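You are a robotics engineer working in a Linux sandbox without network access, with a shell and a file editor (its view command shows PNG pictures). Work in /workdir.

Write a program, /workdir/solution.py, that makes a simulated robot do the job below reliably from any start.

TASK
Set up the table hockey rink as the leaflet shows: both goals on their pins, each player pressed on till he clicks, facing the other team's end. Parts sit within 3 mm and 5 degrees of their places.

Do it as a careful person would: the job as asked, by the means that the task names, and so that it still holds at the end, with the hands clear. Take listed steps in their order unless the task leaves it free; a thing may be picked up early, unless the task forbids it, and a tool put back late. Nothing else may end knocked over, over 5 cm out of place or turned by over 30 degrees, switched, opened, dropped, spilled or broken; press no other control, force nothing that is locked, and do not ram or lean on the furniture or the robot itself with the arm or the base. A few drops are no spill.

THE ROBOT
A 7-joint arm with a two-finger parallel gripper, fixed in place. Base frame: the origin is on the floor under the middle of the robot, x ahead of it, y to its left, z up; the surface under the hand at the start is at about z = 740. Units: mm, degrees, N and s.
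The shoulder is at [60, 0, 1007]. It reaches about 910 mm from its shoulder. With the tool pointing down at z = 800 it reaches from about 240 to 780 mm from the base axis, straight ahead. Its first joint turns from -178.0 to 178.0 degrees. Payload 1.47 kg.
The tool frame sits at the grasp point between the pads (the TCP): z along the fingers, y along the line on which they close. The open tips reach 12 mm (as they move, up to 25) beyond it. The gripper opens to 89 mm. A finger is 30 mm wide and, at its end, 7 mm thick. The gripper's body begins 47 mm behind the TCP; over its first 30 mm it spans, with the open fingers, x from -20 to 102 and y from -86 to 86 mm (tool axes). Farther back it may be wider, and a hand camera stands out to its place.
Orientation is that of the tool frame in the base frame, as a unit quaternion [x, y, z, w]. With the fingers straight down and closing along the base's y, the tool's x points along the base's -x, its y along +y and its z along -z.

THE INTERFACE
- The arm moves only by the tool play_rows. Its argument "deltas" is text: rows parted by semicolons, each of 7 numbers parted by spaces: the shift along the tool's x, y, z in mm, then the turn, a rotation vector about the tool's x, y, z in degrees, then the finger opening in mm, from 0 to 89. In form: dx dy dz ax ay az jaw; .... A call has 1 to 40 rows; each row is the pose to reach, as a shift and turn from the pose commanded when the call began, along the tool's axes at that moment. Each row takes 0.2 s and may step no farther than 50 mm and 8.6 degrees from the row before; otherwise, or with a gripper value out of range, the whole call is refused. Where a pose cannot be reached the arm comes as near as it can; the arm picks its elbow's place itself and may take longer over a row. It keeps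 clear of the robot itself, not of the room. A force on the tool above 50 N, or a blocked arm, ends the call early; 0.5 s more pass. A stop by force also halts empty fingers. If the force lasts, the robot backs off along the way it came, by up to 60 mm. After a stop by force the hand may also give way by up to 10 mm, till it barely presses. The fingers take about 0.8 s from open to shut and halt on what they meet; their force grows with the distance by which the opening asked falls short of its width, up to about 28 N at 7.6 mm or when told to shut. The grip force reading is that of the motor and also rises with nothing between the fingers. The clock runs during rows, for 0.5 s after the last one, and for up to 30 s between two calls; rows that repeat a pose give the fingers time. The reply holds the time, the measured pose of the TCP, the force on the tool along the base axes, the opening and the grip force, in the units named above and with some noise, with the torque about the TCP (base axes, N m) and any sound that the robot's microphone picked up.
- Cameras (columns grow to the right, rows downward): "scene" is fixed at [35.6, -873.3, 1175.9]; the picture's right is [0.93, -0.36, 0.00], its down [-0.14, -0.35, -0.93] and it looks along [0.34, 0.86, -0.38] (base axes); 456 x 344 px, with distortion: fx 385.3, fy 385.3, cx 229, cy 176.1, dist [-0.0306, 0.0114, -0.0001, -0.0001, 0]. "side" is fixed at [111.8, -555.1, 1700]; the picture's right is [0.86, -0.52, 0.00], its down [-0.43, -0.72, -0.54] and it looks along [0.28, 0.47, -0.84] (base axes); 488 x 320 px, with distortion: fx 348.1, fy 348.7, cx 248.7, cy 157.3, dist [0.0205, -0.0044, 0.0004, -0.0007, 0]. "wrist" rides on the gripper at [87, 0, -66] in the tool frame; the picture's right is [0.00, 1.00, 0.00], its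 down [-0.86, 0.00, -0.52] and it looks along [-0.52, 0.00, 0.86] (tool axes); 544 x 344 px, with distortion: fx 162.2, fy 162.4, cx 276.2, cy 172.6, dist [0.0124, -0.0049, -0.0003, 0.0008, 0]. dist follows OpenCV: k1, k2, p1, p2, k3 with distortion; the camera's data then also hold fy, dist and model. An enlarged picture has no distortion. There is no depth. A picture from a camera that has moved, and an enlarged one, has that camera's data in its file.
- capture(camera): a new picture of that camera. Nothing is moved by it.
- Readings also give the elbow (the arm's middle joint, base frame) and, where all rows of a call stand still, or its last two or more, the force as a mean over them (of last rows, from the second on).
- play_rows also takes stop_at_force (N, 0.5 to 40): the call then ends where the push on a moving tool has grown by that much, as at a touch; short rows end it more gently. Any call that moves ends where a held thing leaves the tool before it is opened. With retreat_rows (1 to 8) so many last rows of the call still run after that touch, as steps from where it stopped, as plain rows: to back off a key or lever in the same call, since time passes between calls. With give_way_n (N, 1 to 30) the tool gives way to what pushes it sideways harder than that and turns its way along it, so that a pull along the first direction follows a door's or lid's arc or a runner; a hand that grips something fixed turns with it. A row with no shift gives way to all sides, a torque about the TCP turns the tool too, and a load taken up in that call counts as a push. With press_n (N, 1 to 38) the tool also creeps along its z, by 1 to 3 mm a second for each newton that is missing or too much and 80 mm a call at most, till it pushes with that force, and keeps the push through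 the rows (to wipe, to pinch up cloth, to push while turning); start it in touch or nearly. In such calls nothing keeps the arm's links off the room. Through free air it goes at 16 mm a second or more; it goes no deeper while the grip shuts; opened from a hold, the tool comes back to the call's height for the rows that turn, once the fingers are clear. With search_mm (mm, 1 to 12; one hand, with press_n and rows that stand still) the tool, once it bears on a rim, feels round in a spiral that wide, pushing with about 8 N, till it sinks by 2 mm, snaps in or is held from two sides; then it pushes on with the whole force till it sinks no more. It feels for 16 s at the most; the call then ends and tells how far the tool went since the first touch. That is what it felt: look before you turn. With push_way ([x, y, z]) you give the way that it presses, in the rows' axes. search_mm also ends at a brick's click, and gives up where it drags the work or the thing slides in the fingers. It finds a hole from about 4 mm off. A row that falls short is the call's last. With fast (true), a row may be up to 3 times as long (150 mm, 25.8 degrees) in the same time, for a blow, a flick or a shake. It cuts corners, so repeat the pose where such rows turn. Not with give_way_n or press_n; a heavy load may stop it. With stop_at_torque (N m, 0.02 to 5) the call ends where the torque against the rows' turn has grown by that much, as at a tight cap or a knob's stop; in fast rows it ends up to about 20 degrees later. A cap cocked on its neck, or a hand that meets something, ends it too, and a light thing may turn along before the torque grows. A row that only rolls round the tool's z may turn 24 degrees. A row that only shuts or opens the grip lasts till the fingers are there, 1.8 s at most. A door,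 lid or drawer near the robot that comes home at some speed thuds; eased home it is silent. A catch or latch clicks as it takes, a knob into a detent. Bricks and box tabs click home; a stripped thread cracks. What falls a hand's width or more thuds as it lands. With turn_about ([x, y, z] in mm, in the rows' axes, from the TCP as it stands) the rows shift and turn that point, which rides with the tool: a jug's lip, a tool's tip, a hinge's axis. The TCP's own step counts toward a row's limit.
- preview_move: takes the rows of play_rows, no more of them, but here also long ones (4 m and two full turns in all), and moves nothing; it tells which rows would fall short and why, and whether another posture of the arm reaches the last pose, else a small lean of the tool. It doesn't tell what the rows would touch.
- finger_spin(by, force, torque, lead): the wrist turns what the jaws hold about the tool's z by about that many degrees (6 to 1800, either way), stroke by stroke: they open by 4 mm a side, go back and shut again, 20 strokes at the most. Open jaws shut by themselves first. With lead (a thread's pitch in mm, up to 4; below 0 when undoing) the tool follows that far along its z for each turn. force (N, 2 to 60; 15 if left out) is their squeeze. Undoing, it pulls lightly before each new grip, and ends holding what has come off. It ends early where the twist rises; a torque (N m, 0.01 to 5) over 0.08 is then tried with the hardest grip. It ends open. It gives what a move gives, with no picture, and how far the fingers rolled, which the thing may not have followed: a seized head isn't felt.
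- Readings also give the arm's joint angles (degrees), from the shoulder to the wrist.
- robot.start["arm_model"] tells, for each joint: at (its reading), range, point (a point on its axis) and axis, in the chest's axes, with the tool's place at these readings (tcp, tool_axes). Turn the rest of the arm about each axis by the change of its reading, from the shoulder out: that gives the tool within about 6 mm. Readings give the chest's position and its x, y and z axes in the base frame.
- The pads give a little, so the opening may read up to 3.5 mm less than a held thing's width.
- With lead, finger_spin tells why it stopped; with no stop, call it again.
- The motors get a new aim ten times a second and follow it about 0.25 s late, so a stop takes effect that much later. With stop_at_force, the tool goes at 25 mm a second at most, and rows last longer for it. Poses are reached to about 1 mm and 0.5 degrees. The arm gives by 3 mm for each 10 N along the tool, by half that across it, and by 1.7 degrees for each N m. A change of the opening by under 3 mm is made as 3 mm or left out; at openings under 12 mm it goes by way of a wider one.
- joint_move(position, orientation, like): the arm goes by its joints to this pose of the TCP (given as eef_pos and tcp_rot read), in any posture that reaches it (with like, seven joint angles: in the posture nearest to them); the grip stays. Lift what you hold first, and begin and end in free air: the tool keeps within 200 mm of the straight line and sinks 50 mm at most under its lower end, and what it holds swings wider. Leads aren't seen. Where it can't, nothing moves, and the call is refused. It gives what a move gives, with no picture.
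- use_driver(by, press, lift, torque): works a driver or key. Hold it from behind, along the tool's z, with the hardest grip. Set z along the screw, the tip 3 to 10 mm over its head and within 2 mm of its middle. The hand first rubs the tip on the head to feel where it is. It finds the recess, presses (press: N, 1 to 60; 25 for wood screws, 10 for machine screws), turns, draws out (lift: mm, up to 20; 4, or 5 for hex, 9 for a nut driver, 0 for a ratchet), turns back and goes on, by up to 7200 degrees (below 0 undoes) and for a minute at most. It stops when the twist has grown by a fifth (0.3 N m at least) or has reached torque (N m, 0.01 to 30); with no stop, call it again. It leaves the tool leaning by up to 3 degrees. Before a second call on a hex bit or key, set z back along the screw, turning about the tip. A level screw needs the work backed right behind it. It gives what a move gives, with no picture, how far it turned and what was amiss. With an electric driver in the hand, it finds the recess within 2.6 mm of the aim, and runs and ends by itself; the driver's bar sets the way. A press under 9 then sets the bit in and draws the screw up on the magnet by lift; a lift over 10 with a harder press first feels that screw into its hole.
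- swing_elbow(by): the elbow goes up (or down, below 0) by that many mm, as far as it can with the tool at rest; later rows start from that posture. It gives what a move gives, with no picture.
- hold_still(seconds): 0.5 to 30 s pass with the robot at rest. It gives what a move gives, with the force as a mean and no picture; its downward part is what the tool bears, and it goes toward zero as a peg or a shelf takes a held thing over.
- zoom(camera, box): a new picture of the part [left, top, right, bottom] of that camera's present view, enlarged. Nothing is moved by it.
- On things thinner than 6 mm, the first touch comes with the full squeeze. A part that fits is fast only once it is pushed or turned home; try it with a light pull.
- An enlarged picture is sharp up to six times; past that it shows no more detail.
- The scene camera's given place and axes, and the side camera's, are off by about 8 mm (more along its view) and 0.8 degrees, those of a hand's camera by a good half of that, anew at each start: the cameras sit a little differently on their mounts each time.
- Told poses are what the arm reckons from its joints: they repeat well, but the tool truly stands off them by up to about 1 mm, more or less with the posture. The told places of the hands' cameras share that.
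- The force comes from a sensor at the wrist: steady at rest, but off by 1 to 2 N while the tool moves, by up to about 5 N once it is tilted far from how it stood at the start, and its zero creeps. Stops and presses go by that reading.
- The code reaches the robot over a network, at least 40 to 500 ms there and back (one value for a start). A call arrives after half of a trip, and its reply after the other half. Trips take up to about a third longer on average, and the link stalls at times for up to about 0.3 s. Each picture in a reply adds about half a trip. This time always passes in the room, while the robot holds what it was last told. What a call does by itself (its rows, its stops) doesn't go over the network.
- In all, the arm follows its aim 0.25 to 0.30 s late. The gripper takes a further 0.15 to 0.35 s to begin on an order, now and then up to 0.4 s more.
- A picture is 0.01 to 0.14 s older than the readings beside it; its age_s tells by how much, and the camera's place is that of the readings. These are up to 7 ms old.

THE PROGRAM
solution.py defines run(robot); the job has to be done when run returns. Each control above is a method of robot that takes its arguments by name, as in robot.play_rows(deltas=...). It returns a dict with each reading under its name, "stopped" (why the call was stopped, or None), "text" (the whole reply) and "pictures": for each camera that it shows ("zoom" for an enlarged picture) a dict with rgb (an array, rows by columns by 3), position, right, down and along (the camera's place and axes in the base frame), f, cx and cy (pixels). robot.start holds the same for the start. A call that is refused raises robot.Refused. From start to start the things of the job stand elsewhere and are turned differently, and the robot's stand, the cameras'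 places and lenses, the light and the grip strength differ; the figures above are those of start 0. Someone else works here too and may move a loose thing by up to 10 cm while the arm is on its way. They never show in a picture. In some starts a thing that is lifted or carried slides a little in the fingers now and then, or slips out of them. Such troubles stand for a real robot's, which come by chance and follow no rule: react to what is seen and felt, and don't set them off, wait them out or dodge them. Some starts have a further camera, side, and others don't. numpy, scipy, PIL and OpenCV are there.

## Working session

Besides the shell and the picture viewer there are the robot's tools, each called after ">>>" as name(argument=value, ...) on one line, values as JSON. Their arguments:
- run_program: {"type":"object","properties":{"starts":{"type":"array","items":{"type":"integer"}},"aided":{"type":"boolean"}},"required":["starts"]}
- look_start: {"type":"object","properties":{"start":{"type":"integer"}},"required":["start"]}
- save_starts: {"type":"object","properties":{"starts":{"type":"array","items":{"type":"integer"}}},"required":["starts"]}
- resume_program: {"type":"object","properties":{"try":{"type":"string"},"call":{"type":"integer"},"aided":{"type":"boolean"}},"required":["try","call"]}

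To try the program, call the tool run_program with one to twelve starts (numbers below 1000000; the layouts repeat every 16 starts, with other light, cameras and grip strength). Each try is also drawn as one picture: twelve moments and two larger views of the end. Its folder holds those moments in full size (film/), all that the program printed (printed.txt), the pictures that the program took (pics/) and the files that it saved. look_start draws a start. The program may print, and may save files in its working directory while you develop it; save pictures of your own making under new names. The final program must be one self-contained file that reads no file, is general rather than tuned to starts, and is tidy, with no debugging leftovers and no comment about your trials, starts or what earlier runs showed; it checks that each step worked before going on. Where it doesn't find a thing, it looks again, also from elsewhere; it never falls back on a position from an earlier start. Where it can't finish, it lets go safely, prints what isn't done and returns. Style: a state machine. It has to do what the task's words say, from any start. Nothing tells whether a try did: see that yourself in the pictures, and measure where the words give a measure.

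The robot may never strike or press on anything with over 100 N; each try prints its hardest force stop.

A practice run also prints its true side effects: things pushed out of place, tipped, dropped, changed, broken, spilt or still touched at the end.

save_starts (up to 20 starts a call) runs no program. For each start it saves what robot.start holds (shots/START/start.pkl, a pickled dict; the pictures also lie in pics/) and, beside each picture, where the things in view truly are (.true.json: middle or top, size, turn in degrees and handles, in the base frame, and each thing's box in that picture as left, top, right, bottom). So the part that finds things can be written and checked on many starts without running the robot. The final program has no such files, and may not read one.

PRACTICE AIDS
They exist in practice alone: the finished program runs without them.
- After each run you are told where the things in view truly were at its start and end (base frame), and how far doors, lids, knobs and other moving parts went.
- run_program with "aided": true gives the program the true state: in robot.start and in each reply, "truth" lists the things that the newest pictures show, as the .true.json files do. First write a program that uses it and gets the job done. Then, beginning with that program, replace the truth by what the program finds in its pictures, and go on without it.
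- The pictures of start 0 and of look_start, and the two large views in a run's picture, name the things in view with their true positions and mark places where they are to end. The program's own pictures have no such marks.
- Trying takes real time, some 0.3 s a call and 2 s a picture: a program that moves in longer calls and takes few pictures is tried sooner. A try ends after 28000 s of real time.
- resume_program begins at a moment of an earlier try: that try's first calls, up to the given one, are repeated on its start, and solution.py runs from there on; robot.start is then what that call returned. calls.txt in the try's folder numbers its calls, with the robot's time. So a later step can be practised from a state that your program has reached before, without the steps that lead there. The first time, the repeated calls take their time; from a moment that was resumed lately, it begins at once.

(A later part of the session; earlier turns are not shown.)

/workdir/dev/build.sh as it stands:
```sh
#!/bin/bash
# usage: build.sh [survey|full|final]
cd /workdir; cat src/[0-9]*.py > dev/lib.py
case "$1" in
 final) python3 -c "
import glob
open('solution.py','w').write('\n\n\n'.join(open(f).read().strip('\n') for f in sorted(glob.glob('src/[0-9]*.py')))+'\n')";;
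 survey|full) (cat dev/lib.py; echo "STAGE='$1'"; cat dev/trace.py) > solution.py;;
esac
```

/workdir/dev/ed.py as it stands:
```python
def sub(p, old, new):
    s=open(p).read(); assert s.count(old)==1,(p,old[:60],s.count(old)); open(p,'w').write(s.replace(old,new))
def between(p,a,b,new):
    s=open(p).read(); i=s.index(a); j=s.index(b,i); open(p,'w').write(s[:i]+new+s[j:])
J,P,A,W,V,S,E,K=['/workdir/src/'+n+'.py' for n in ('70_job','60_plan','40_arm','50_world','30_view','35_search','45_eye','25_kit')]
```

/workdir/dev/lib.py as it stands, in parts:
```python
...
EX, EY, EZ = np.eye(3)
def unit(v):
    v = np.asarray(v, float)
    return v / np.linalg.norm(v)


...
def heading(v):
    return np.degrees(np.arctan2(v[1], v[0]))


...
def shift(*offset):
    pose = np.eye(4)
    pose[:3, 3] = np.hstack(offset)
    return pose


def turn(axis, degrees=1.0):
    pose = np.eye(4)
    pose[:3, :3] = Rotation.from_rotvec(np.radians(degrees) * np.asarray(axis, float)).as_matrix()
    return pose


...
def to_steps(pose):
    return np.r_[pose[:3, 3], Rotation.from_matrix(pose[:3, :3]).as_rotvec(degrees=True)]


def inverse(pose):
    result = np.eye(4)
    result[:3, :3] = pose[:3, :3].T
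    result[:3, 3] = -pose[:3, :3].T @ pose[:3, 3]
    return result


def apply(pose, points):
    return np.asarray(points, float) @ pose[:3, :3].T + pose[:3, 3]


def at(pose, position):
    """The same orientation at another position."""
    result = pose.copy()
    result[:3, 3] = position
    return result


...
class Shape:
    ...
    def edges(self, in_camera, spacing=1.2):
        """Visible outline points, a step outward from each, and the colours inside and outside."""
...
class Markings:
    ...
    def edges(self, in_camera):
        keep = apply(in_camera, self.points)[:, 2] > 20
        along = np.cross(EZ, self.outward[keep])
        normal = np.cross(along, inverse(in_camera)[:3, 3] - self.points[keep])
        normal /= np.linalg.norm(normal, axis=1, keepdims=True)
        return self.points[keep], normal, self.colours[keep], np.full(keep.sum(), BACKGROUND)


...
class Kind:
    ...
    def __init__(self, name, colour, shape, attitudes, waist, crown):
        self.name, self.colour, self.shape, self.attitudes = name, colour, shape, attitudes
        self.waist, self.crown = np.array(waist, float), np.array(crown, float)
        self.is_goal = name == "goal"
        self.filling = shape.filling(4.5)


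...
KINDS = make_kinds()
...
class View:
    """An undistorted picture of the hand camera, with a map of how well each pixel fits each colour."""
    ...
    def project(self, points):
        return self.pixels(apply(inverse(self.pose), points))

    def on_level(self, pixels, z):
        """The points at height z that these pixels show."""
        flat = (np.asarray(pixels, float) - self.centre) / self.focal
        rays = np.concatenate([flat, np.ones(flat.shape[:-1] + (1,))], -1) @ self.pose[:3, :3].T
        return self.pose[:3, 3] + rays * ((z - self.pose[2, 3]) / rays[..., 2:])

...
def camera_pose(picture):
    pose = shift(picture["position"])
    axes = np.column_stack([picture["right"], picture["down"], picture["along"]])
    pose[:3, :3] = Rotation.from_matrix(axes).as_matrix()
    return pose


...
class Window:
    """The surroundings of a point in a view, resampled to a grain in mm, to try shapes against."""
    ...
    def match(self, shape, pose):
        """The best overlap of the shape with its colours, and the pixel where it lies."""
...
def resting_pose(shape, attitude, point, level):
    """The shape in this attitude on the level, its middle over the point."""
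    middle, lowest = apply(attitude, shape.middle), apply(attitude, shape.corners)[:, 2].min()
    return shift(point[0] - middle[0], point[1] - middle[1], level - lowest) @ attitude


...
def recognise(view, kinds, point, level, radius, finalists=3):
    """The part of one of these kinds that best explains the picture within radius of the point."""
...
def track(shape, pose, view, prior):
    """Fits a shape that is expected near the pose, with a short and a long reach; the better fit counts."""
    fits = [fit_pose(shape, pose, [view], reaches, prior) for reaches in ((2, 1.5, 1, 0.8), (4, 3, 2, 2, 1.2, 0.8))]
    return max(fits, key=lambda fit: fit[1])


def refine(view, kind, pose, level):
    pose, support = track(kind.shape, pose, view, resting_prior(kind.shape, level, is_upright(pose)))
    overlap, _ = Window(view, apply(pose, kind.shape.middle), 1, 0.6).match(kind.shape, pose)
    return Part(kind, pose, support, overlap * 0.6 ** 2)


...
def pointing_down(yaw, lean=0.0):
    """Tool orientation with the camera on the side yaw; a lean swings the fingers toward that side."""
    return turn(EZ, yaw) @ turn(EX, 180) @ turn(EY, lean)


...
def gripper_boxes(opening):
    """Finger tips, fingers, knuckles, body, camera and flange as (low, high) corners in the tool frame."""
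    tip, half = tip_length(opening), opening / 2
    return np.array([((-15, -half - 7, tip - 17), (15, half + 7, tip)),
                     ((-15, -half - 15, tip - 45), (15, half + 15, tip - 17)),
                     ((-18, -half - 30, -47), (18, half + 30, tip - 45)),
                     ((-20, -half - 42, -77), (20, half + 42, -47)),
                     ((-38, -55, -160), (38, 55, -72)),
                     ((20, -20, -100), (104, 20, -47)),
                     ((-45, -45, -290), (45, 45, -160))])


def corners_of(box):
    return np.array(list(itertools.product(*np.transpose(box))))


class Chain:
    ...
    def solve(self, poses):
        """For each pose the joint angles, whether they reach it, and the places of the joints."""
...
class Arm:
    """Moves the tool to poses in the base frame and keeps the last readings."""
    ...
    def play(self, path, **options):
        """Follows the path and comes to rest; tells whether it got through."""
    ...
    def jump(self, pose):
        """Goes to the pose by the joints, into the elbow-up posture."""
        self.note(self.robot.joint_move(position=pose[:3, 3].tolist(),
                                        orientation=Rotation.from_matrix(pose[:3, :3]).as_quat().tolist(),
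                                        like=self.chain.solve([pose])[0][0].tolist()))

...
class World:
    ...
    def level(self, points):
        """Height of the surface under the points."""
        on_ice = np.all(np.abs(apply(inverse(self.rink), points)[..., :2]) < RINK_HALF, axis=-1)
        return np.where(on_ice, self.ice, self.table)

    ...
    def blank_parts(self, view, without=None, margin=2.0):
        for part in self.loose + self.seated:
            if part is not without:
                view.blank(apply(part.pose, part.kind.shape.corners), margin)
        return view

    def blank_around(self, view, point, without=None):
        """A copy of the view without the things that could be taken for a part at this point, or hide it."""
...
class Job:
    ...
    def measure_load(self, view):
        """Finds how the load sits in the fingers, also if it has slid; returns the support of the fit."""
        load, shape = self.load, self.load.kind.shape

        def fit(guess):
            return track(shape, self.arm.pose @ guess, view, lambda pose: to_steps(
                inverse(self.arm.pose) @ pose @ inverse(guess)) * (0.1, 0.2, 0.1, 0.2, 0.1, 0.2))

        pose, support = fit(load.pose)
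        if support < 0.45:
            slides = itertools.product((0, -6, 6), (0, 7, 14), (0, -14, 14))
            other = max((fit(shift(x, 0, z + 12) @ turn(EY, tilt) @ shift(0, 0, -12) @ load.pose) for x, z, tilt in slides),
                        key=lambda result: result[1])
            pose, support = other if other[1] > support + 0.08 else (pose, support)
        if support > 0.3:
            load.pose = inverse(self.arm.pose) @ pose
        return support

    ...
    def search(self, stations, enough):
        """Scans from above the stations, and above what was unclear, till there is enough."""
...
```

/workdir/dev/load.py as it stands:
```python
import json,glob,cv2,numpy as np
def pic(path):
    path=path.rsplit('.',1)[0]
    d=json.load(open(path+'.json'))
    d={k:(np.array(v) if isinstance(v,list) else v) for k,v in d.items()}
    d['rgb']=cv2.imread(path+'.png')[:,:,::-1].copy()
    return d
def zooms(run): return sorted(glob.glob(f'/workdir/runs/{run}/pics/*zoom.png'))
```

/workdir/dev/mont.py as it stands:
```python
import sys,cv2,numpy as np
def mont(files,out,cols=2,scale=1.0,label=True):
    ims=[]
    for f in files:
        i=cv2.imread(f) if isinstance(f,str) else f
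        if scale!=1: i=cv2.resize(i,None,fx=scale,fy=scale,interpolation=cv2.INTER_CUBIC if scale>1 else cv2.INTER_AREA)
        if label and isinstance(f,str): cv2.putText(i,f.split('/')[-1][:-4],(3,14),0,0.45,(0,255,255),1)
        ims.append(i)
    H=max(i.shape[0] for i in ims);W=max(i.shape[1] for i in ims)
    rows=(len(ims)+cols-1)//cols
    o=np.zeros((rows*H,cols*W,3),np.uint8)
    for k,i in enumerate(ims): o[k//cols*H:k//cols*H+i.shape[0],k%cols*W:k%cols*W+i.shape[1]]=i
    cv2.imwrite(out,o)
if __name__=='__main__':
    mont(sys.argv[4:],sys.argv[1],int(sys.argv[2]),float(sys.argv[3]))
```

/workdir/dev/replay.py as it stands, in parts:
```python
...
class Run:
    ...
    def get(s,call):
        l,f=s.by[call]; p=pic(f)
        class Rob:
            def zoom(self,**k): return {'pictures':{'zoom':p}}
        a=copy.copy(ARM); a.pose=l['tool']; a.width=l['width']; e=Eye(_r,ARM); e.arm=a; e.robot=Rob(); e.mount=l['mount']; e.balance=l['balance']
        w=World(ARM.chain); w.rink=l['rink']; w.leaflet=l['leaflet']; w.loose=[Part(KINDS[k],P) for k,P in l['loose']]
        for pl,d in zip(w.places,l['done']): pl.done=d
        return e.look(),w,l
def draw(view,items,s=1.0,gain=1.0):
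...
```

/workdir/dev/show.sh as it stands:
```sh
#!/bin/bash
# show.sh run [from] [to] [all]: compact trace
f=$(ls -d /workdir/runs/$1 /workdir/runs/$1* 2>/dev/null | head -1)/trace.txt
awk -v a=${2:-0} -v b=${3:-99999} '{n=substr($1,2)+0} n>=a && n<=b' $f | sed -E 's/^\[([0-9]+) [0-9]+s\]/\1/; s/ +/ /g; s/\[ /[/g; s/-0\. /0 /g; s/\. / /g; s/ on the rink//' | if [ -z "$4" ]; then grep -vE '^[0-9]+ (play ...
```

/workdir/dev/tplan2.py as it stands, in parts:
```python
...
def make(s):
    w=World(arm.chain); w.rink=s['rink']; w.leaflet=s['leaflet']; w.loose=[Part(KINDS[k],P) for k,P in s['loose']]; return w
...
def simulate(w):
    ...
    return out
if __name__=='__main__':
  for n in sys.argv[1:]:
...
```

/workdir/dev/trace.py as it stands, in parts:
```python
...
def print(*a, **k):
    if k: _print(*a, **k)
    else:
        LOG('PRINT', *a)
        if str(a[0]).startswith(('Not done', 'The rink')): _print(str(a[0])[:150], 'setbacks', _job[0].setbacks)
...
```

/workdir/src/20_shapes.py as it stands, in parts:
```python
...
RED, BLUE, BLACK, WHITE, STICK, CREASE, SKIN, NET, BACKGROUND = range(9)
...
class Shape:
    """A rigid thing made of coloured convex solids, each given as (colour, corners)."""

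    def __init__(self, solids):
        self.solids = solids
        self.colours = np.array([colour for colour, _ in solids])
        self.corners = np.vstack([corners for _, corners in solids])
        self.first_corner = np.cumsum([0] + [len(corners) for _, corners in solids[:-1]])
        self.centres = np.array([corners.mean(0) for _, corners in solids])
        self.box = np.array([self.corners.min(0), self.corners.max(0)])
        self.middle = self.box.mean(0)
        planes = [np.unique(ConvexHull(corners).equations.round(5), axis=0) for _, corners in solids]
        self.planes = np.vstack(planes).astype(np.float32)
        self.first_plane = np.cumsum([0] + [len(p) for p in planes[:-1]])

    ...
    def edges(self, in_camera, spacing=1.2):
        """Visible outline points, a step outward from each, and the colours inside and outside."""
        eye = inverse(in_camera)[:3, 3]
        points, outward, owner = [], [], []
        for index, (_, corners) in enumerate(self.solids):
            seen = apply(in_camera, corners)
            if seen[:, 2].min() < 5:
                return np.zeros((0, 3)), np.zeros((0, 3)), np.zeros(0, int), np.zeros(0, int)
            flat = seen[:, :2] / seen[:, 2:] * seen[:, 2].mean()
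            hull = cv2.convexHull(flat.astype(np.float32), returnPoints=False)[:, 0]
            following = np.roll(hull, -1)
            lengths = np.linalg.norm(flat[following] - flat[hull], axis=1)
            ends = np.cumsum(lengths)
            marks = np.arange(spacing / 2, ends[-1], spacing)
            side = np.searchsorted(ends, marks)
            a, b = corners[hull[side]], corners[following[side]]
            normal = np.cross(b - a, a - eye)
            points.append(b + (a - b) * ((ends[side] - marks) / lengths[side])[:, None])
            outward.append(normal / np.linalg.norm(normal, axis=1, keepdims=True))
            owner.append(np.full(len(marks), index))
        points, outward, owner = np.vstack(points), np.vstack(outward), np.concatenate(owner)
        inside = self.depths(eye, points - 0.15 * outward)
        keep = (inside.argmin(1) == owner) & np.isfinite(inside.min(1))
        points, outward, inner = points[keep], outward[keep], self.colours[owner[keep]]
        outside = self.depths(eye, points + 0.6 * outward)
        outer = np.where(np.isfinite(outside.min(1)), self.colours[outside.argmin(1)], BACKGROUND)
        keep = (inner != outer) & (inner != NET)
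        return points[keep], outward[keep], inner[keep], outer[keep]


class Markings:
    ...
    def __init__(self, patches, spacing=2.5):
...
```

```bash
cd /workdir/dev && cat > /tmp/tm.py <<'EOF'
import sys; sys.path.insert(0,'/workdir/dev')
from replay import *
import re
ims=[]
for n,c in ((1,38),(5,20),(5,34)):
    r=Run(f'012_start{n}')
    m=re.search(rf'\[{c} \d+s\] identify \[(.*?)\] (.*)',open(r.dir+'/trace.txt').read()); print(m[0])
    v,w,l=r.get(c); p=np.array(m[1].split(),float); v=w.blank_around(v,p); level=float(w.level(p))
    win=Window(v,np.r_[p[:2],level+15],30,1.5); k=KINDS['goal']
    for a in k.attitudes:
        print(np.array([win.match(k.shape,resting_pose(k.shape,turn(EZ,y)@a,p,level))[0] for y in range(0,360,15)]).round().astype(int))
    part=recognise(v,[k],p,level,30); ims.append(draw(v,[(k.shape,part.pose)]))
mont(ims,'/workdir/v/a.png',3)
EOF
python3 /tmp/tm.py
```

```text
[38 62s] identify [ 650.5 -365.5  755.1] goal [ 666.6 -360.3  763.5] up[-0.0, -0.0, 1.0] x[-0.96, -0.29, -0.0] s0.83 o1675 OK 1.5s
[432 577 485 348 230 133  28  26  13  74 233 356 506 791 586 400 268 110  33  -6   0  76 185 302]
[488 720 561 388 260 147  43  27  16  54 161 279 421 539 441 321 214 103  30  46  30 109 242 352]
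[ 121  328  190   41  -69 -156 -171 -147 -304 -264 -217 -107   11  216   82  -75 -156 -240 -281 -275 -189 -180  -84    0]
[  -9  261   73 -117 -180 -238 -296 -273 -296 -316 -266 -199  -77   68  -71 -184 -234 -298 -314 -231 -264 -257 -195 -139]
[114 150 192 140 118 108 126 173 290 274 278 283 349 497 404 278 203 177 168 110 135 118  -7  54]
[166 179 130  74   1  -7 110 156 180 177 203 260 361 502 403 298 273 250 280 318 114  86 117 126]
[20 38s] identify [628.1 466.3 755.5] goal [617.  475.9 763.9] up[0.0, -0.0, 1.0] x[0.66, -0.75, -0.0] s0.95 o1820 OK 1.5s
[188  31 -47 -64 -30  78 169 309 463 566 414 298 172  40 -34 -60 -27  86 232 361 568 789 468 298]
[210  86 -55 -70 -34  93 207 344 545 750 478 318 204  50 -32 -45  -8  81 207 302 451 489 407 310]
[-241 -324 -324 -329 -327 -271 -136  -43  161  354   49  -95 -132 -226 -227 -224 -226 -142  -63   53  201  356  155   20]
[-278 -348 -332 -296 -328 -282 -207 -119   56  252  -31 -161 -244 -308 -324 -311 -338 -327 -233 -183  -62   64 -106 -184]
[199 169 155 146 142 159 175 192 199 226 223 207 114 131  74 120 134 121 159 213 359 456 329 231]
[225 225 270 260 211 177 183 222 260 252 219 178  20  18  34  52  71  70 120 201 334 434 340 267]
[34 65s] identify [ 500.1 -317.   755.5] goal [ 488.5 -287.4  772.2] up[-0.12, 0.98, 0.15] x[0.24, 0.18, -0.95] s0.35 o1958 NO 1.5s
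[-106 -100  -72   35  175  354  278  193   20 -131 -146 -220 -262 -305 -283 -122  104  409  678  521  264  140   48  -37]
[-174 -221 -181  -13  201  450  591  425  242  144   70  -11 -112 -154  -94   -1  155  316  453  341  168   41  -42  -95]
[-404 -401 -376 -270 -128   81  351   94 -146 -239 -348 -394 -265 -320 -306 -223  -77    5  272   66 -183 -184 -267 -339]
[-306 -364 -376 -298 -193  -11  179  -46 -244 -262 -314 -381 -345 -358 -398 -387 -268 -137   28 -103 -309 -374 -437 -487]
[ 249  128   17  -55  -54  -37 -139 -273 -321 -267 -132  -33   44   21   60  123  289  499  457  358  286  288  317  343]
[ 325  254  230  268  161  194   77  -62 -192 -235 -196 -118 -158 -268 -248 -169   63  168  189  191  243  274  378  407]
```

View /workdir/v/a.png

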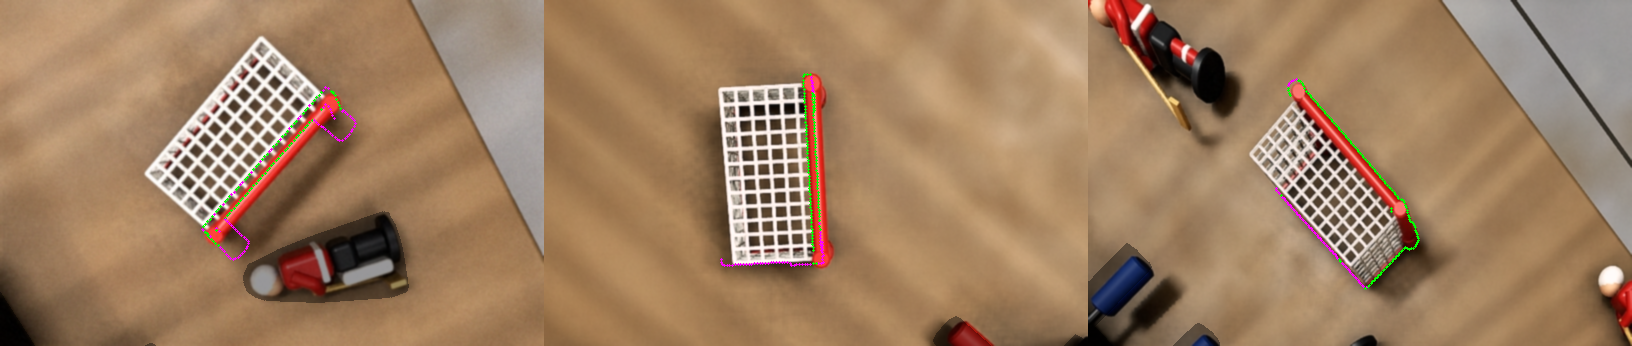

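```bash
cd /workdir/dev && cat > /tmp/tm.py <<'EOF'
import sys; sys.path.insert(0,'/workdir/dev')
from replay import *
import re
for n,c in ((1,38),(5,20),(5,34)):
    r=Run(f'012_start{n}')
    m=re.search(rf'\[{c} \d+s\] identify \[(.*?)\] (.*)',open(r.dir+'/trace.txt').read())
    v,w,l=r.get(c); p=np.array(m[1].split(),float); v=w.blank_around(v,p); level=float(w.level(p))
    win=Window(v,np.r_[p[:2],level+15],30,1.5); k=KINDS['goal']
    for a in k.attitudes[:3]:
        poses=[resting_pose(k.shape,turn(EZ,y)@a,p,level) for y in range(0,360,15)]
        (o,px),P=max(((win.match(k.shape,P),P) for P in poses),key=lambda e:e[0][0]); P=shift(v.on_level(px,level+15)-win.point)@P
        f=refine(v,k,P,level); print(n,c,round(o),to_steps(inverse(P)@f.pose),round(f.support,2),round(f.overlap),round(f.merit), len(k.shape.edges(inverse(v.pose)@P)[0]))
EOF
python3 /tmp/tm.py
```

```text
1 38 791 [ 0.2  0.   0.1 -0.   0.   1.9] 0.4 1682 600 131
1 38 720 [-18.2   0.4 -12.3  -2.4  25.9   2.1] 0.46 1432 616 144
1 38 328 [-0.5  2.1 -1.8  4.1 -1.4 -1.8] 0.39 750 258 361
5 20 789 [ 2.7 -1.2  0.1 -0.   0.1 -0.6] 0.34 1727 505 138
5 20 750 [-2.9  2.  -0.2  3.1 -0.1  6.2] 0.6 1468 935 156
5 20 356 [-0.8  0.2  3.   3.3  3.3  3.3] 0.43 797 312 354
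5 34 678 [ 3.6  1.9  0.1  0.1 -0.3  1.6] 0.55 1743 983 190
5 34 591 [-11.    0.   -5.1  -2.8   8.9 -11.5] 0.52 1635 842 192
5 34 351 [ 1.3  0.4  0.2 -1.  -1.2 -1.5] 0.44 799 328 376
```

```bash
cd /workdir/dev && python3 - <<'EOF'
from ed import *
SH='/workdir/src/20_shapes.py'
sub(SH,"keep = (inner != outer) & (inner != NET)","keep = (inner != outer) & (inner != self.unheeded)")
sub(SH,"""    def __init__(self, solids):
        self.solids = solids
""","""    def __init__(self, solids, unheeded=BACKGROUND):
        self.solids, self.unheeded = solids, unheeded
""")
sub(K,"""        self.is_goal = name == "goal"
""","""        self.is_goal = name == "goal"
        self.without_net = Shape(shape.solids, unheeded=NET)
""")
sub(J,"load, shape = self.load, self.load.kind.shape\n","load, shape = self.load, self.load.kind.without_net\n")
EOF
./build.sh full; OMP_NUM_THREADS=1 python3 tid.py 012; cat > /tmp/tm.py <<'EOF'
import sys; sys.path.insert(0,'/workdir/dev')
from replay import *
import re
k=KINDS['goal']
for n in range(12):
    r=Run(f'012_start{n}')
    for m in list(re.finditer(r'\[(\d+) \d+s\] PRINT goal at',open(r.dir+'/trace.txt').read())):
        v,w,l=r.get(int(m[1])); T=w.rink@w.places[l['place']].pose; v=w.blank_parts(v,margin=.5)
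        o=[track(s,T,v,lambda other: to_steps(inverse(T) @ other) * (0.1, 0.1, 0.5, 1, 1, 0)) for s in (k.shape,k.without_net)]
        print(n,*[f'{to_steps(inverse(T)@p)} {s:.2f}' for p,s in o])
EOF
python3 /tmp/tm.py
```

```text
_start5 34 was goal 0.35 1958 NO now goal 0.75 1715 True d15 a101
_start3 364 was goal 0.08 788 NO now red skater 0.74 316 True d26 a92
_start9 169 was blue skater 0.27 244 NO now blue skater 0.19 227 False d10 a24
_start9 171 was blue skater 0.17 319 NO now blue skater 0.20 278 False d12 a52
_start9 173 was blue goalie 0.13 -213 NO now blue skater 0.14 -934 False d7 a45
_start9 184 was blue skater 0.17 140 NO now blue skater 0.18 144 False d6 a7
_start9 185 was blue skater 0.22 120 NO now blue skater 0.18 138 False d5 a9
140 133
goal [0.62, 0.73, 0.84] [1623.1 1690.2 1835.5]
red goalie [0.56, 0.58, 0.67] [380.9 497.4 744.5]
red skater [0.6, 0.62, 0.72] [316.3 473.7 631.3]
blue goalie [0.59, 0.68, 0.75] [299.3 618.9 666.8]
blue skater [0.6, 0.63, 0.75] [344.1 400.  547.3]
0 [-0.6 -0.1 -0.4 -0.   0.2  0. ] 0.82 [-0.8 -0.  -0.5 -0.1  0.3 -0. ] 0.82
0 [-0.2 -0.4 -0.3 -0.   0.   0.5] 0.84 [-0.3 -0.4 -0.3  0.1  0.1  0.5] 0.88
1 [ 0.1 -0.2 -0.8 -0.1 -0.1 -0. ] 0.78 [ 0.  -0.2 -0.6  0.   0.2 -0. ] 0.85
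1 [-0.4 -0.4 -0.1  0.2 -0.2 -0.6] 0.78 [-0.6 -0.3 -0.3  0.1 -0.1 -0.5] 0.79
2 [-0.1 -0.7 -0.7 -0.1 -0.5 -0.4] 0.83 [-0.3 -0.7 -0.6 -0.  -0.1 -0.5] 0.88
2 [-0.3  0.3 -0.8 -0.1 -0.4 -0. ] 0.81 [-0.6  0.4 -0.7  0.  -0.1  0. ] 0.83
3 [-0.4 -1.  -0.4  0.2  0.2  0.2] 0.68 [-0.5 -0.9 -0.8  0.1  0.2  0.3] 0.60
3 [ 0.3 -0.  -0.5  0.   0.1  0.2] 0.83 [ 0.3 -0.1 -0.7 -0.   0.1  0.1] 0.91
4 [-0.1 -0.4 -0.7  0.2  0.1 -0.3] 0.80 [-0.4 -0.2 -0.8  0.1  0.3 -0.1] 0.73
4 [-0.4 -0.2 -1.  -0.   0.1  0. ] 0.80 [-0.5 -0.2 -0.9  0.   0.3  0. ] 0.86
5 [ 0.3 -0.3 -0.8 -0.  -0.3 -0.5] 0.83 [ 0.1 -0.3 -0.5  0.1  0.1 -0.6] 0.88
5 [-1.3 -0.5 -0.7 -0.  -0.5 -0.5] 0.77 [-1.6 -0.4 -0.5 -0.1 -0.1 -0.5] 0.82
6 [ 0.6 -0.  -0.7 -0.  -0.3  0.4] 0.81 [ 0.4 -0.  -0.5 -0.   0.1  0.4] 0.87
7 [ 0.4  0.1 -0.9  0.1 -0.4  0.5] 0.83 [ 0.2  0.1 -0.7  0.2 -0.   0.5] 0.86
7 [-0.6  0.6 -0.4 -0.  -0.2 -0.1] 0.78 [-0.8  0.7 -0.5 -0.   0.  -0.1] 0.71
8 [ 0.2 -0.9 -0.9  0.1 -0.4  0.4] 0.83 [-0.  -0.9 -0.8  0.2 -0.1  0.4] 0.87
8 [-0.8 -0.7 -0.9  0.2 -0.3 -0.5] 0.73 [-1.  -0.6 -0.8  0.1  0.1 -0.3] 0.83
9 [-0.3 -0.2 -0.4 -0.  -0.  -0.2] 0.79 [-0.4 -0.3 -0.4 -0.   0.2 -0.2] 0.82
10 [-0.6 -0.7 -0.3  0.2 -0.1 -0.1] 0.71 [-0.8 -0.6 -0.3  0.1  0.1 -0. ] 0.70
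10 [ 0.2 -0.9 -0.7 -0.1 -0.4  0.7] 0.81 [ 0.1 -0.9 -0.4  0.  -0.   0.7] 0.90
11 [ 0.5 -0.1 -0.3 -0.   0.2  0.1] 0.68 [ 0.5 -0.1 -0.5 -0.   0.1  0. ] 0.88
11 [-0.5 -0.3 -0.4  0.3  0.1 -0.2] 0.68 [-0.7 -0.2 -0.7  0.2  0.1 -0.2] 0.84
```

```bash
cd /workdir/dev && python3 - <<'EOF'
from ed import *
sub(A,"((-38, -55, -160), (38, 55, -72)),","((-60, -62, -160), (60, 62, -75)),")
sub(A,"((-45, -45, -290), (45, 45, -160))])","((-55, -55, -290), (55, 55, -160))])")
s=open('tplan2.py').read()
s=s[:s.index("if __name__")]+'''def surveyed(n):
    L=pickle.load(open(f'/workdir/runs/{n}/looks.pkl','rb')); return next((l for l in L if l['place'] is not None),None) or pickle.load(open(f'/workdir/runs/{n}/end.pkl','rb'))
if __name__=='__main__':
  for n in sys.argv[1:]:
    t0=time.time(); print(n,'|'.join(simulate(make(surveyed(n)))),f'{time.time()-t0:.0f}s',flush=True)
'''
open('tplan2.py','w').write(s)
EOF
./build.sh full; (OMP_NUM_THREADS=1 python3 tplan2.py 012_start{0,1,2,3,4,5} 009_start13 > /tmp/p1 &  OMP_NUM_THREADS=1 python3 tplan2.py 012_start{6,7,8,9,10,11} 007_start15 > /tmp/p2; wait); cat /tmp/p1 /tmp/p2 | sed -E 's/\|[rb][gs][0-9]+:(st[01]\/[0-9]+ )?(se[01]\/[0-9]+ )?//g'
```

```text
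012_start0 gg605:se0/40 |gg337:se0/47 st2/13 se0/35  25s
012_start1 gg743:br9/33 se0/27 |gg706:se0/33 st2/3 se0/28 st2/20 se0/16 br8/20 st0/12 se0/13  34s
012_start2 gg861:br13/25 se0/29 |gg702:se0/47 br9/20 st0/11 se0/32  29s
012_start3 gg540:se0/47 |gg739:br9/32 se0/32 st2/13 se0/23 br8/20 st0/19 se1/23  36s
012_start4 gg508:se0/31 |gg746:br9/33 se0/20 st2/12 se0/36 br8/20 st0/19 se0/18 br8/20 st0/19 se0/25  41s
012_start5 gg527:se0/22 |gg733:br9/34 se0/17 st2/20 se0/26 st2/18 se0/30  23s
009_start13 MISSING|MISSING|MISSING|MISSING|MISSING|MISSING|MISSING|MISSING|MISSING|MISSING 0s
012_start6 gg816:br10/30 se0/25 |gg697:se0/42 br12/4 st0/19 se0/26 st2/6 se0/26  29s
012_start7 gg572:se1/33 |gg657:se0/47 br13/2 st0/19 se0/22  25s
012_start8 gg735:br9/33 se0/21 |gg799:br10/10 se0/18 br14/13 st0/19 se0/29  33s
012_start9 gg853:br15/5 se0/28 |gg671:se0/44 st2/21 se0/26  27s
012_start10 gg712:se0/47 |gg795:br10/26 se0/19 st2/19 se0/22 st2/16 se0/18 br9/20 st0/11 se0/24  31s
012_start11 gg755:br10/11 se0/20 |gg693:se0/33 st2/5 se0/28 st2/21 se0/17 br8/20 st0/8 se0/22  28sTraceback (most recent call last):
  File "/workdir/dev/tplan2.py", line 37, in <module>
    t0=time.time(); print(n,'|'.join(simulate(make(surveyed(n)))),f'{time.time()-t0:.0f}s',flush=True)
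                                                   ~~~~~~~~^^^
  File "/workdir/dev/tplan2.py", line 34, in surveyed
    L=pickle.load(open(f'/workdir/runs/{n}/looks.pkl','rb')); return next((l for l in L if l['place'] is not None),None) or pickle.load(open(f'/workdir/runs/{n}/end.pkl','rb'))
                  ~~~~^^^^^^^^^^^^^^^^^^^^^^^^^^^^^^^^^^^^^
FileNotFoundError: [Errno 2] No such file or directory: '/workdir/runs/007_start15/looks.pkl'
```

```bash
cd /workdir && cat dev/lib.py > solution.py && cat >> solution.py <<'EOF'


def run(robot):
    import pickle
    arm = Arm(robot); out = []
    cam = camera_pose(robot.start["pictures"]["scene"]); pic = robot.start["pictures"]["scene"]
    spot = cam[:3, 3] + 620 * unit(np.r_[cam[:2, 2], 0]); spot[2] = cam[2, 3] - 190
    print(spot)
    h = heading(spot - cam[:3, 3])
    for yaw in (h - 90, h, h + 90, h + 180):
        pose = at(pointing_down(yaw), spot)
        if not arm.chain.solve([pose])[1][0]: print('skip', yaw); continue
        arm.jump(pose); arm.play([arm.pose])
        s = apply(inverse(cam), spot + (0, 0, 130)); c = np.array([pic["cx"], pic["cy"]]) + pic["f"] * s[:2] / s[2]
        r = robot.zoom(camera="scene", box=[max(c[0] - 150, 0), max(c[1] - 113, 0), c[0] + 150, c[1] + 113])
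        out.append((arm.pose, r["pictures"]["zoom"], arm.angles))
    pickle.dump(out, open('hand.pkl', 'wb'))
EOF
```

```text
(no output)
```

>>> run_program(starts=[0])

```text
start 0: the program ran to its end; ended at 21 s after 12 calls; force stops 0; side effects: none; picture: runs/014_start0/film.png
truly, at the start (base frame, mm): table hockey rink middle [453.0, 49.0, 767.0], turned -94.0 degrees; hockey goal middle [482.0, 432.0, 762.0], turned -12.0 degrees; hockey goal middle [243.0, -283.0, 762.0], turned 25.0 degrees; red hockey goalie middle [237.0, -145.0, 752.0], turned 65.0 degrees; red hockey skater middle [214.0, 176.0, 751.0], turned 79.0 degrees; red hockey skater middle [308.0, 451.0, 754.0], turned 137.0 degrees; red hockey skater middle [503.0, -413.0, 754.0], turned 160.0 degrees; blue hockey goalie middle [258.0, 115.0, 752.0], turned -124.0 degrees; blue hockey skater middle [365.0, -331.0, 751.0], turned 169.0 degrees; blue hockey skater middle [331.0, -393.0, 751.0], turned -77.0 degrees; blue hockey skater middle [340.0, 536.0, 751.0], turned 119.0 degrees
truly, at the end (base frame, mm): table hockey rink middle [453.0, 49.0, 767.0], turned -94.0 degrees; hockey goal middle [482.0, 432.0, 762.0], turned -12.0 degrees; hockey goal middle [243.0, -283.0, 762.0], turned 25.0 degrees; red hockey goalie middle [237.0, -145.0, 752.0], turned 65.0 degrees; red hockey skater middle [214.0, 176.0, 751.0], turned 79.0 degrees; red hockey skater middle [308.0, 451.0, 754.0], turned 137.0 degrees; red hockey skater middle [503.0, -413.0, 754.0], turned 160.0 degrees; blue hockey goalie middle [258.0, 115.0, 752.0], turned -124.0 degrees; blue hockey skater middle [365.0, -331.0, 751.0], turned 169.0 degrees; blue hockey skater middle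 [331.0, -393.0, 751.0], turned -77.0 degrees; blue hockey skater middle [340.0, 536.0, 751.0], turned 119.0 degrees
[ 260.52619031 -295.53862286  985.9       ]
```

```bash
cd /workdir/dev && cat > /tmp/hand.py <<'EOF'
import sys; sys.path.insert(0,'/workdir/dev')
from replay import *
ims=[]
for pose,p,q in pickle.load(open('/workdir/runs/014_start0/hand.pkl','rb')):
    v=View(p,np.eye(4)); s=1.7; im=cv2.resize((p['rgb'][:,:,::-1]/255.)**0.6*255,None,fx=s,fy=s,interpolation=cv2.INTER_CUBIC).clip(0,255).astype(np.uint8)
    for b in gripper_boxes(89):
        c=((v.project(apply(pose,corners_of(b)))+.5)*s-.5).astype(np.int32); cv2.polylines(im,[cv2.convexHull(c)],True,(0,255,0),1)
    ims.append(im); print(q.round())
mont(ims,'/workdir/v/a.png',2)
EOF
python3 /tmp/hand.py
```

```text
[-59. -23.   2. 136.   1.  67. -36.]
[ -52.  -22.   -3.  136.   -1.   66. -123.]
[-58. -23.   2. 136.   1.  66. 145.]
[-54. -22.  -1. 136.  -1.  67.  56.]
```

View /workdir/v/a.png

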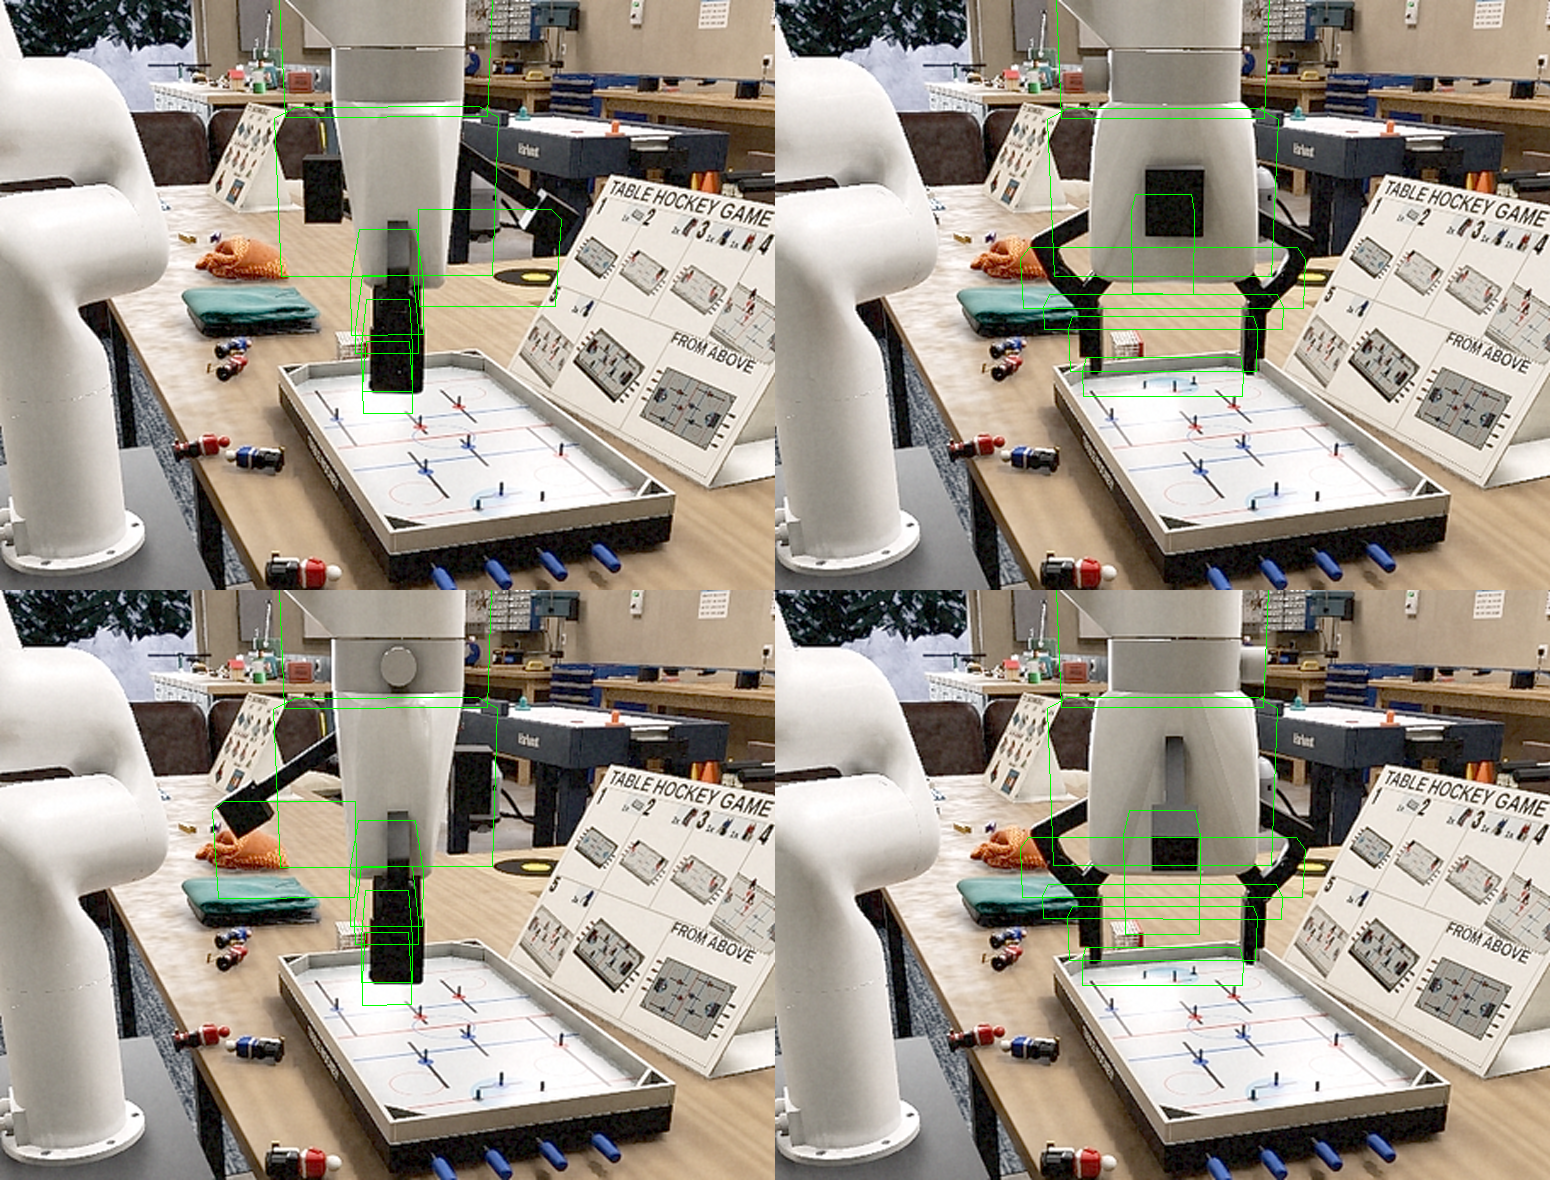

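```bash
cd /workdir && dev/show.sh 012_start9 64 76 all | cut -c1-260; dev/show.sh 012_start9 112 124 all | cut -c1-300; grep -h "play_" runs/012_start{0,2,4,5,7,8,10,11}/trace.txt | wc -l; cat > /tmp/st.py <<'EOF'
import re,glob,numpy as np
np.set_printoptions(precision=1,suppress=True,linewidth=170)
import collections
g=collections.defaultdict(list)
for f in sorted(glob.glob('runs/012_start*/trace.txt')):
    if 'start9' in f: continue
    state=None
    for l in open(f):
        m=re.search(r'== (\w+)(.*)',l)
        if m: state=m[1]
        m=re.search(r' F \[(.*?)\]',l)
        if m and state not in('press_in_grip','press_on_head'): g[state].append((np.linalg.norm(np.array(m[1].split(),float)),f[13:16],l[:5]))
for k,v in g.items(): print(k,[(round(a,1),b,c) for a,b,c in sorted(v)[-3:]])
EOF
python3 /tmp/st.py
```

```text
64 play_ [575.2 -39.6 861.7] w 84.0 F [0 0 -0.2] q [-139, -24, 130, 114, 24, 53, -110] 
64 == inspect
65 fit inspect [-0.3 -0.2 -0.4 0 0 -0.2] 0.79
65 PRINT goal at (-180, 0): set
65 == choose
65 == approach goal at (180, -0) bring nearer tw35 lean60 op88 c11.0
66 play_ [705.4 480.8 800.5] w 88.0 F [0.3 0.1 2.4] q [-133, -67, 150, 64, 110, 50, -109] 
67 play_ [707.2 480.3 801.1] w 88.0 F [-1.8 0 4.7] q [-133, -67, 150, 64, 110, 49, -110] 
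68 look_again True [-0.9 0.4 0 0.2 -0.1 0 ]
69 scan 9 loose []
69 == take goal at (180, -0) bring nearer tw35 lean60 op88 c11.0
70 play_ [716.5 491 798.1] w 88.0 F [-5.2 -7.4 15.5] q [-134, -71, 148, 57, 108, 48, -104] 
71 play_ [717.5 493.1 798.8] w 88.0 F [-5.9 -12.1 24.2] q [-134, -72, 148, 56, 108, 48, -104] 
72 play_ [717 493.5 799.1] w 88.0 F [-5.2 -15.2 33.3] q [-134, -72, 148, 56, 109, 48, -105] 
72 PRINT take: the arm fell short
72 SETBACK in take the arm fell short
72 == recover
73 play_ [698.3 470.5 789.3] w 88.0 F [0.5 0.7 1 ] q [-134, -66, 151, 68, 115, 54, -117] 
74 play_ [657.1 445.7 950.8] w 88.0 F [0.2 0 -0.2] q [-110, -57, 118, 66, 58, 61, -24] 
75 swing [656.7 445.7 951.2] w 88.0 F [0.5 -0.1 -0.3] q [-140, -41, 175, 70, 5, 47, -2] ['out of reach, approached as far as the arm can: row 1']
76 scan 9 loose []
76 == choose
76 == approach goal at (180, -0) bring nearer tw35 lean60 op88 c11.0
112 play_ [716.9 495.1 798.9] w 88.0 F [-4.3 -10.8 30.2] q [-140, -69, 163, 56, 97, 41, -106] 
112 PRINT take: the arm fell short
112 SETBACK in take the arm fell short
112 == recover
113 play_ [699.2 467.8 789.8] w 88.0 F [0.2 0.2 -0.1] q [-139, -64, 159, 68, 109, 50, -117] 
114 play_ [657.3 448.1 951.9] w 88.0 F [0.2 0.2 -0.2] q [-111, -56, 121, 65, 55, 60, -23] 
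115 swing [657.3 448.3 952 ] w 88.0 F [0.3 0.2 0.2] q [-129, -43, 158, 68, 20, 49, -10] ['out of reach, approached as far as the arm can: row 1']
116 scan 9 loose []
116 == choose
116 == approach goal at (180, -0) bring nearer tw35 lean60 op88 c11.0
117 play_ [709 477.5 798.6] w 88.0 F [-2.6 0.1 4.9] q [-147, -64, 175, 63, 91, 37, -110] STOP stopped in row 10: the force on the tool passed its limit at 50 N (the readings are from after the stop); the commanded pose is now the 
117 PRINT approach: the arm did not get through
117 SETBACK in approach the arm did not get through
117 == recover
118 play_ [698.5 444.5 818.9] w 88.0 F [0.1 0.2 -0.2] q [-144, -56, 168, 74, 97, 42, -114] 
119 play_ [661.9 441.7 955.9] w 88.0 F [0 0.3 -0.1] q [-118, -56, 126, 56, 48, 67, -18] 
120 swing [662.7 440.5 955.9] w 88.0 F [0.5 0.1 -0.2] q [-134, -47, 161, 58, 16, 59, -7] ['out of reach, approached as far as the arm can: row 1']
121 scan 9 loose []
121 == choose
121 == approach goal at (180, -0) bring nearer tw35 lean60 op88 c11.0
122 play_ [708.2 481.4 800.9] w 88.0 F [0.1 0.4 2.2] q [-147, -64, 175, 62, 91, 38, -111] 
123 look_again True [0 -0.1 0 0 0 0 ]
124 scan 9 loose []
124 == take goal at (180, -0) bring nearer tw35 lean60 op88 c11.0
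3393
find_rink [(np.float64(1.0), 't6/', '[1 3s'), (np.float64(1.2), 't5/', '[1 4s'), (np.float64(1.3), 't5/', '[2 5s')]
calibrate [(np.float64(1.3), 't4/', '[13 2'), (np.float64(1.4), 't5/', '[7 14'), (np.float64(2.5), 't5/', '[13 2')]
find_leaflet [(np.float64(1.3), 't10', '[17 3'), (np.float64(1.4), 't10', '[16 3'), (np.float64(2.0), 't5/', '[15 3')]
survey [(np.float64(1.4), 't5/', '[44 8'), (np.float64(1.8), 't5/', '[26 5'), (np.float64(1.9), 't5/', '[22 4')]
approach [(np.float64(1.4), 't2/', '[574 '), (np.float64(1.4), 't4/', '[202 '), (np.float64(1.6), 't5/', '[500 ')]
take [(np.float64(2.9), 't1/', '[355 '), (np.float64(3.2), 't1/', '[356 '), (np.float64(4.0), 't4/', '[208 ')]
carry_to_pins [(np.float64(1.3), 't2/', '[467 '), (np.float64(1.3), 't2/', '[582 '), (np.float64(1.3), 't2/', '[525 ')]
seat [(np.float64(4.3), 't3/', '[97 2'), (np.float64(4.5), 't11', '[53 9'), (np.float64(6.3), 't4/', '[95 1')]
set_down [(np.float64(4.6), 't5/', '[178 '), (np.float64(4.7), 't5/', '[177 '), (np.float64(4.8), 't4/', '[277 ')]
final_check [(np.float64(1.1), 't11', '[556 '), (np.float64(1.3), 't5/', '[560 '), (np.float64(1.4), 't2/', '[621 ')]
finish [(np.float64(1.1), 't6/', '[364 '), (np.float64(1.2), 't5/', '[562 '), (np.float64(1.5), 't2/', '[623 ')]
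recover [(np.float64(0.9), 't6/', '[322 '), (np.float64(0.9), 't11', '[419 '), (np.float64(1.0), 't11', '[418 ')]
choose [(np.float64(1.2), 't3/', '[522 '), (np.float64(1.2), 't3/', '[613 '), (np.float64(1.3), 't3/', '[628 ')]
```

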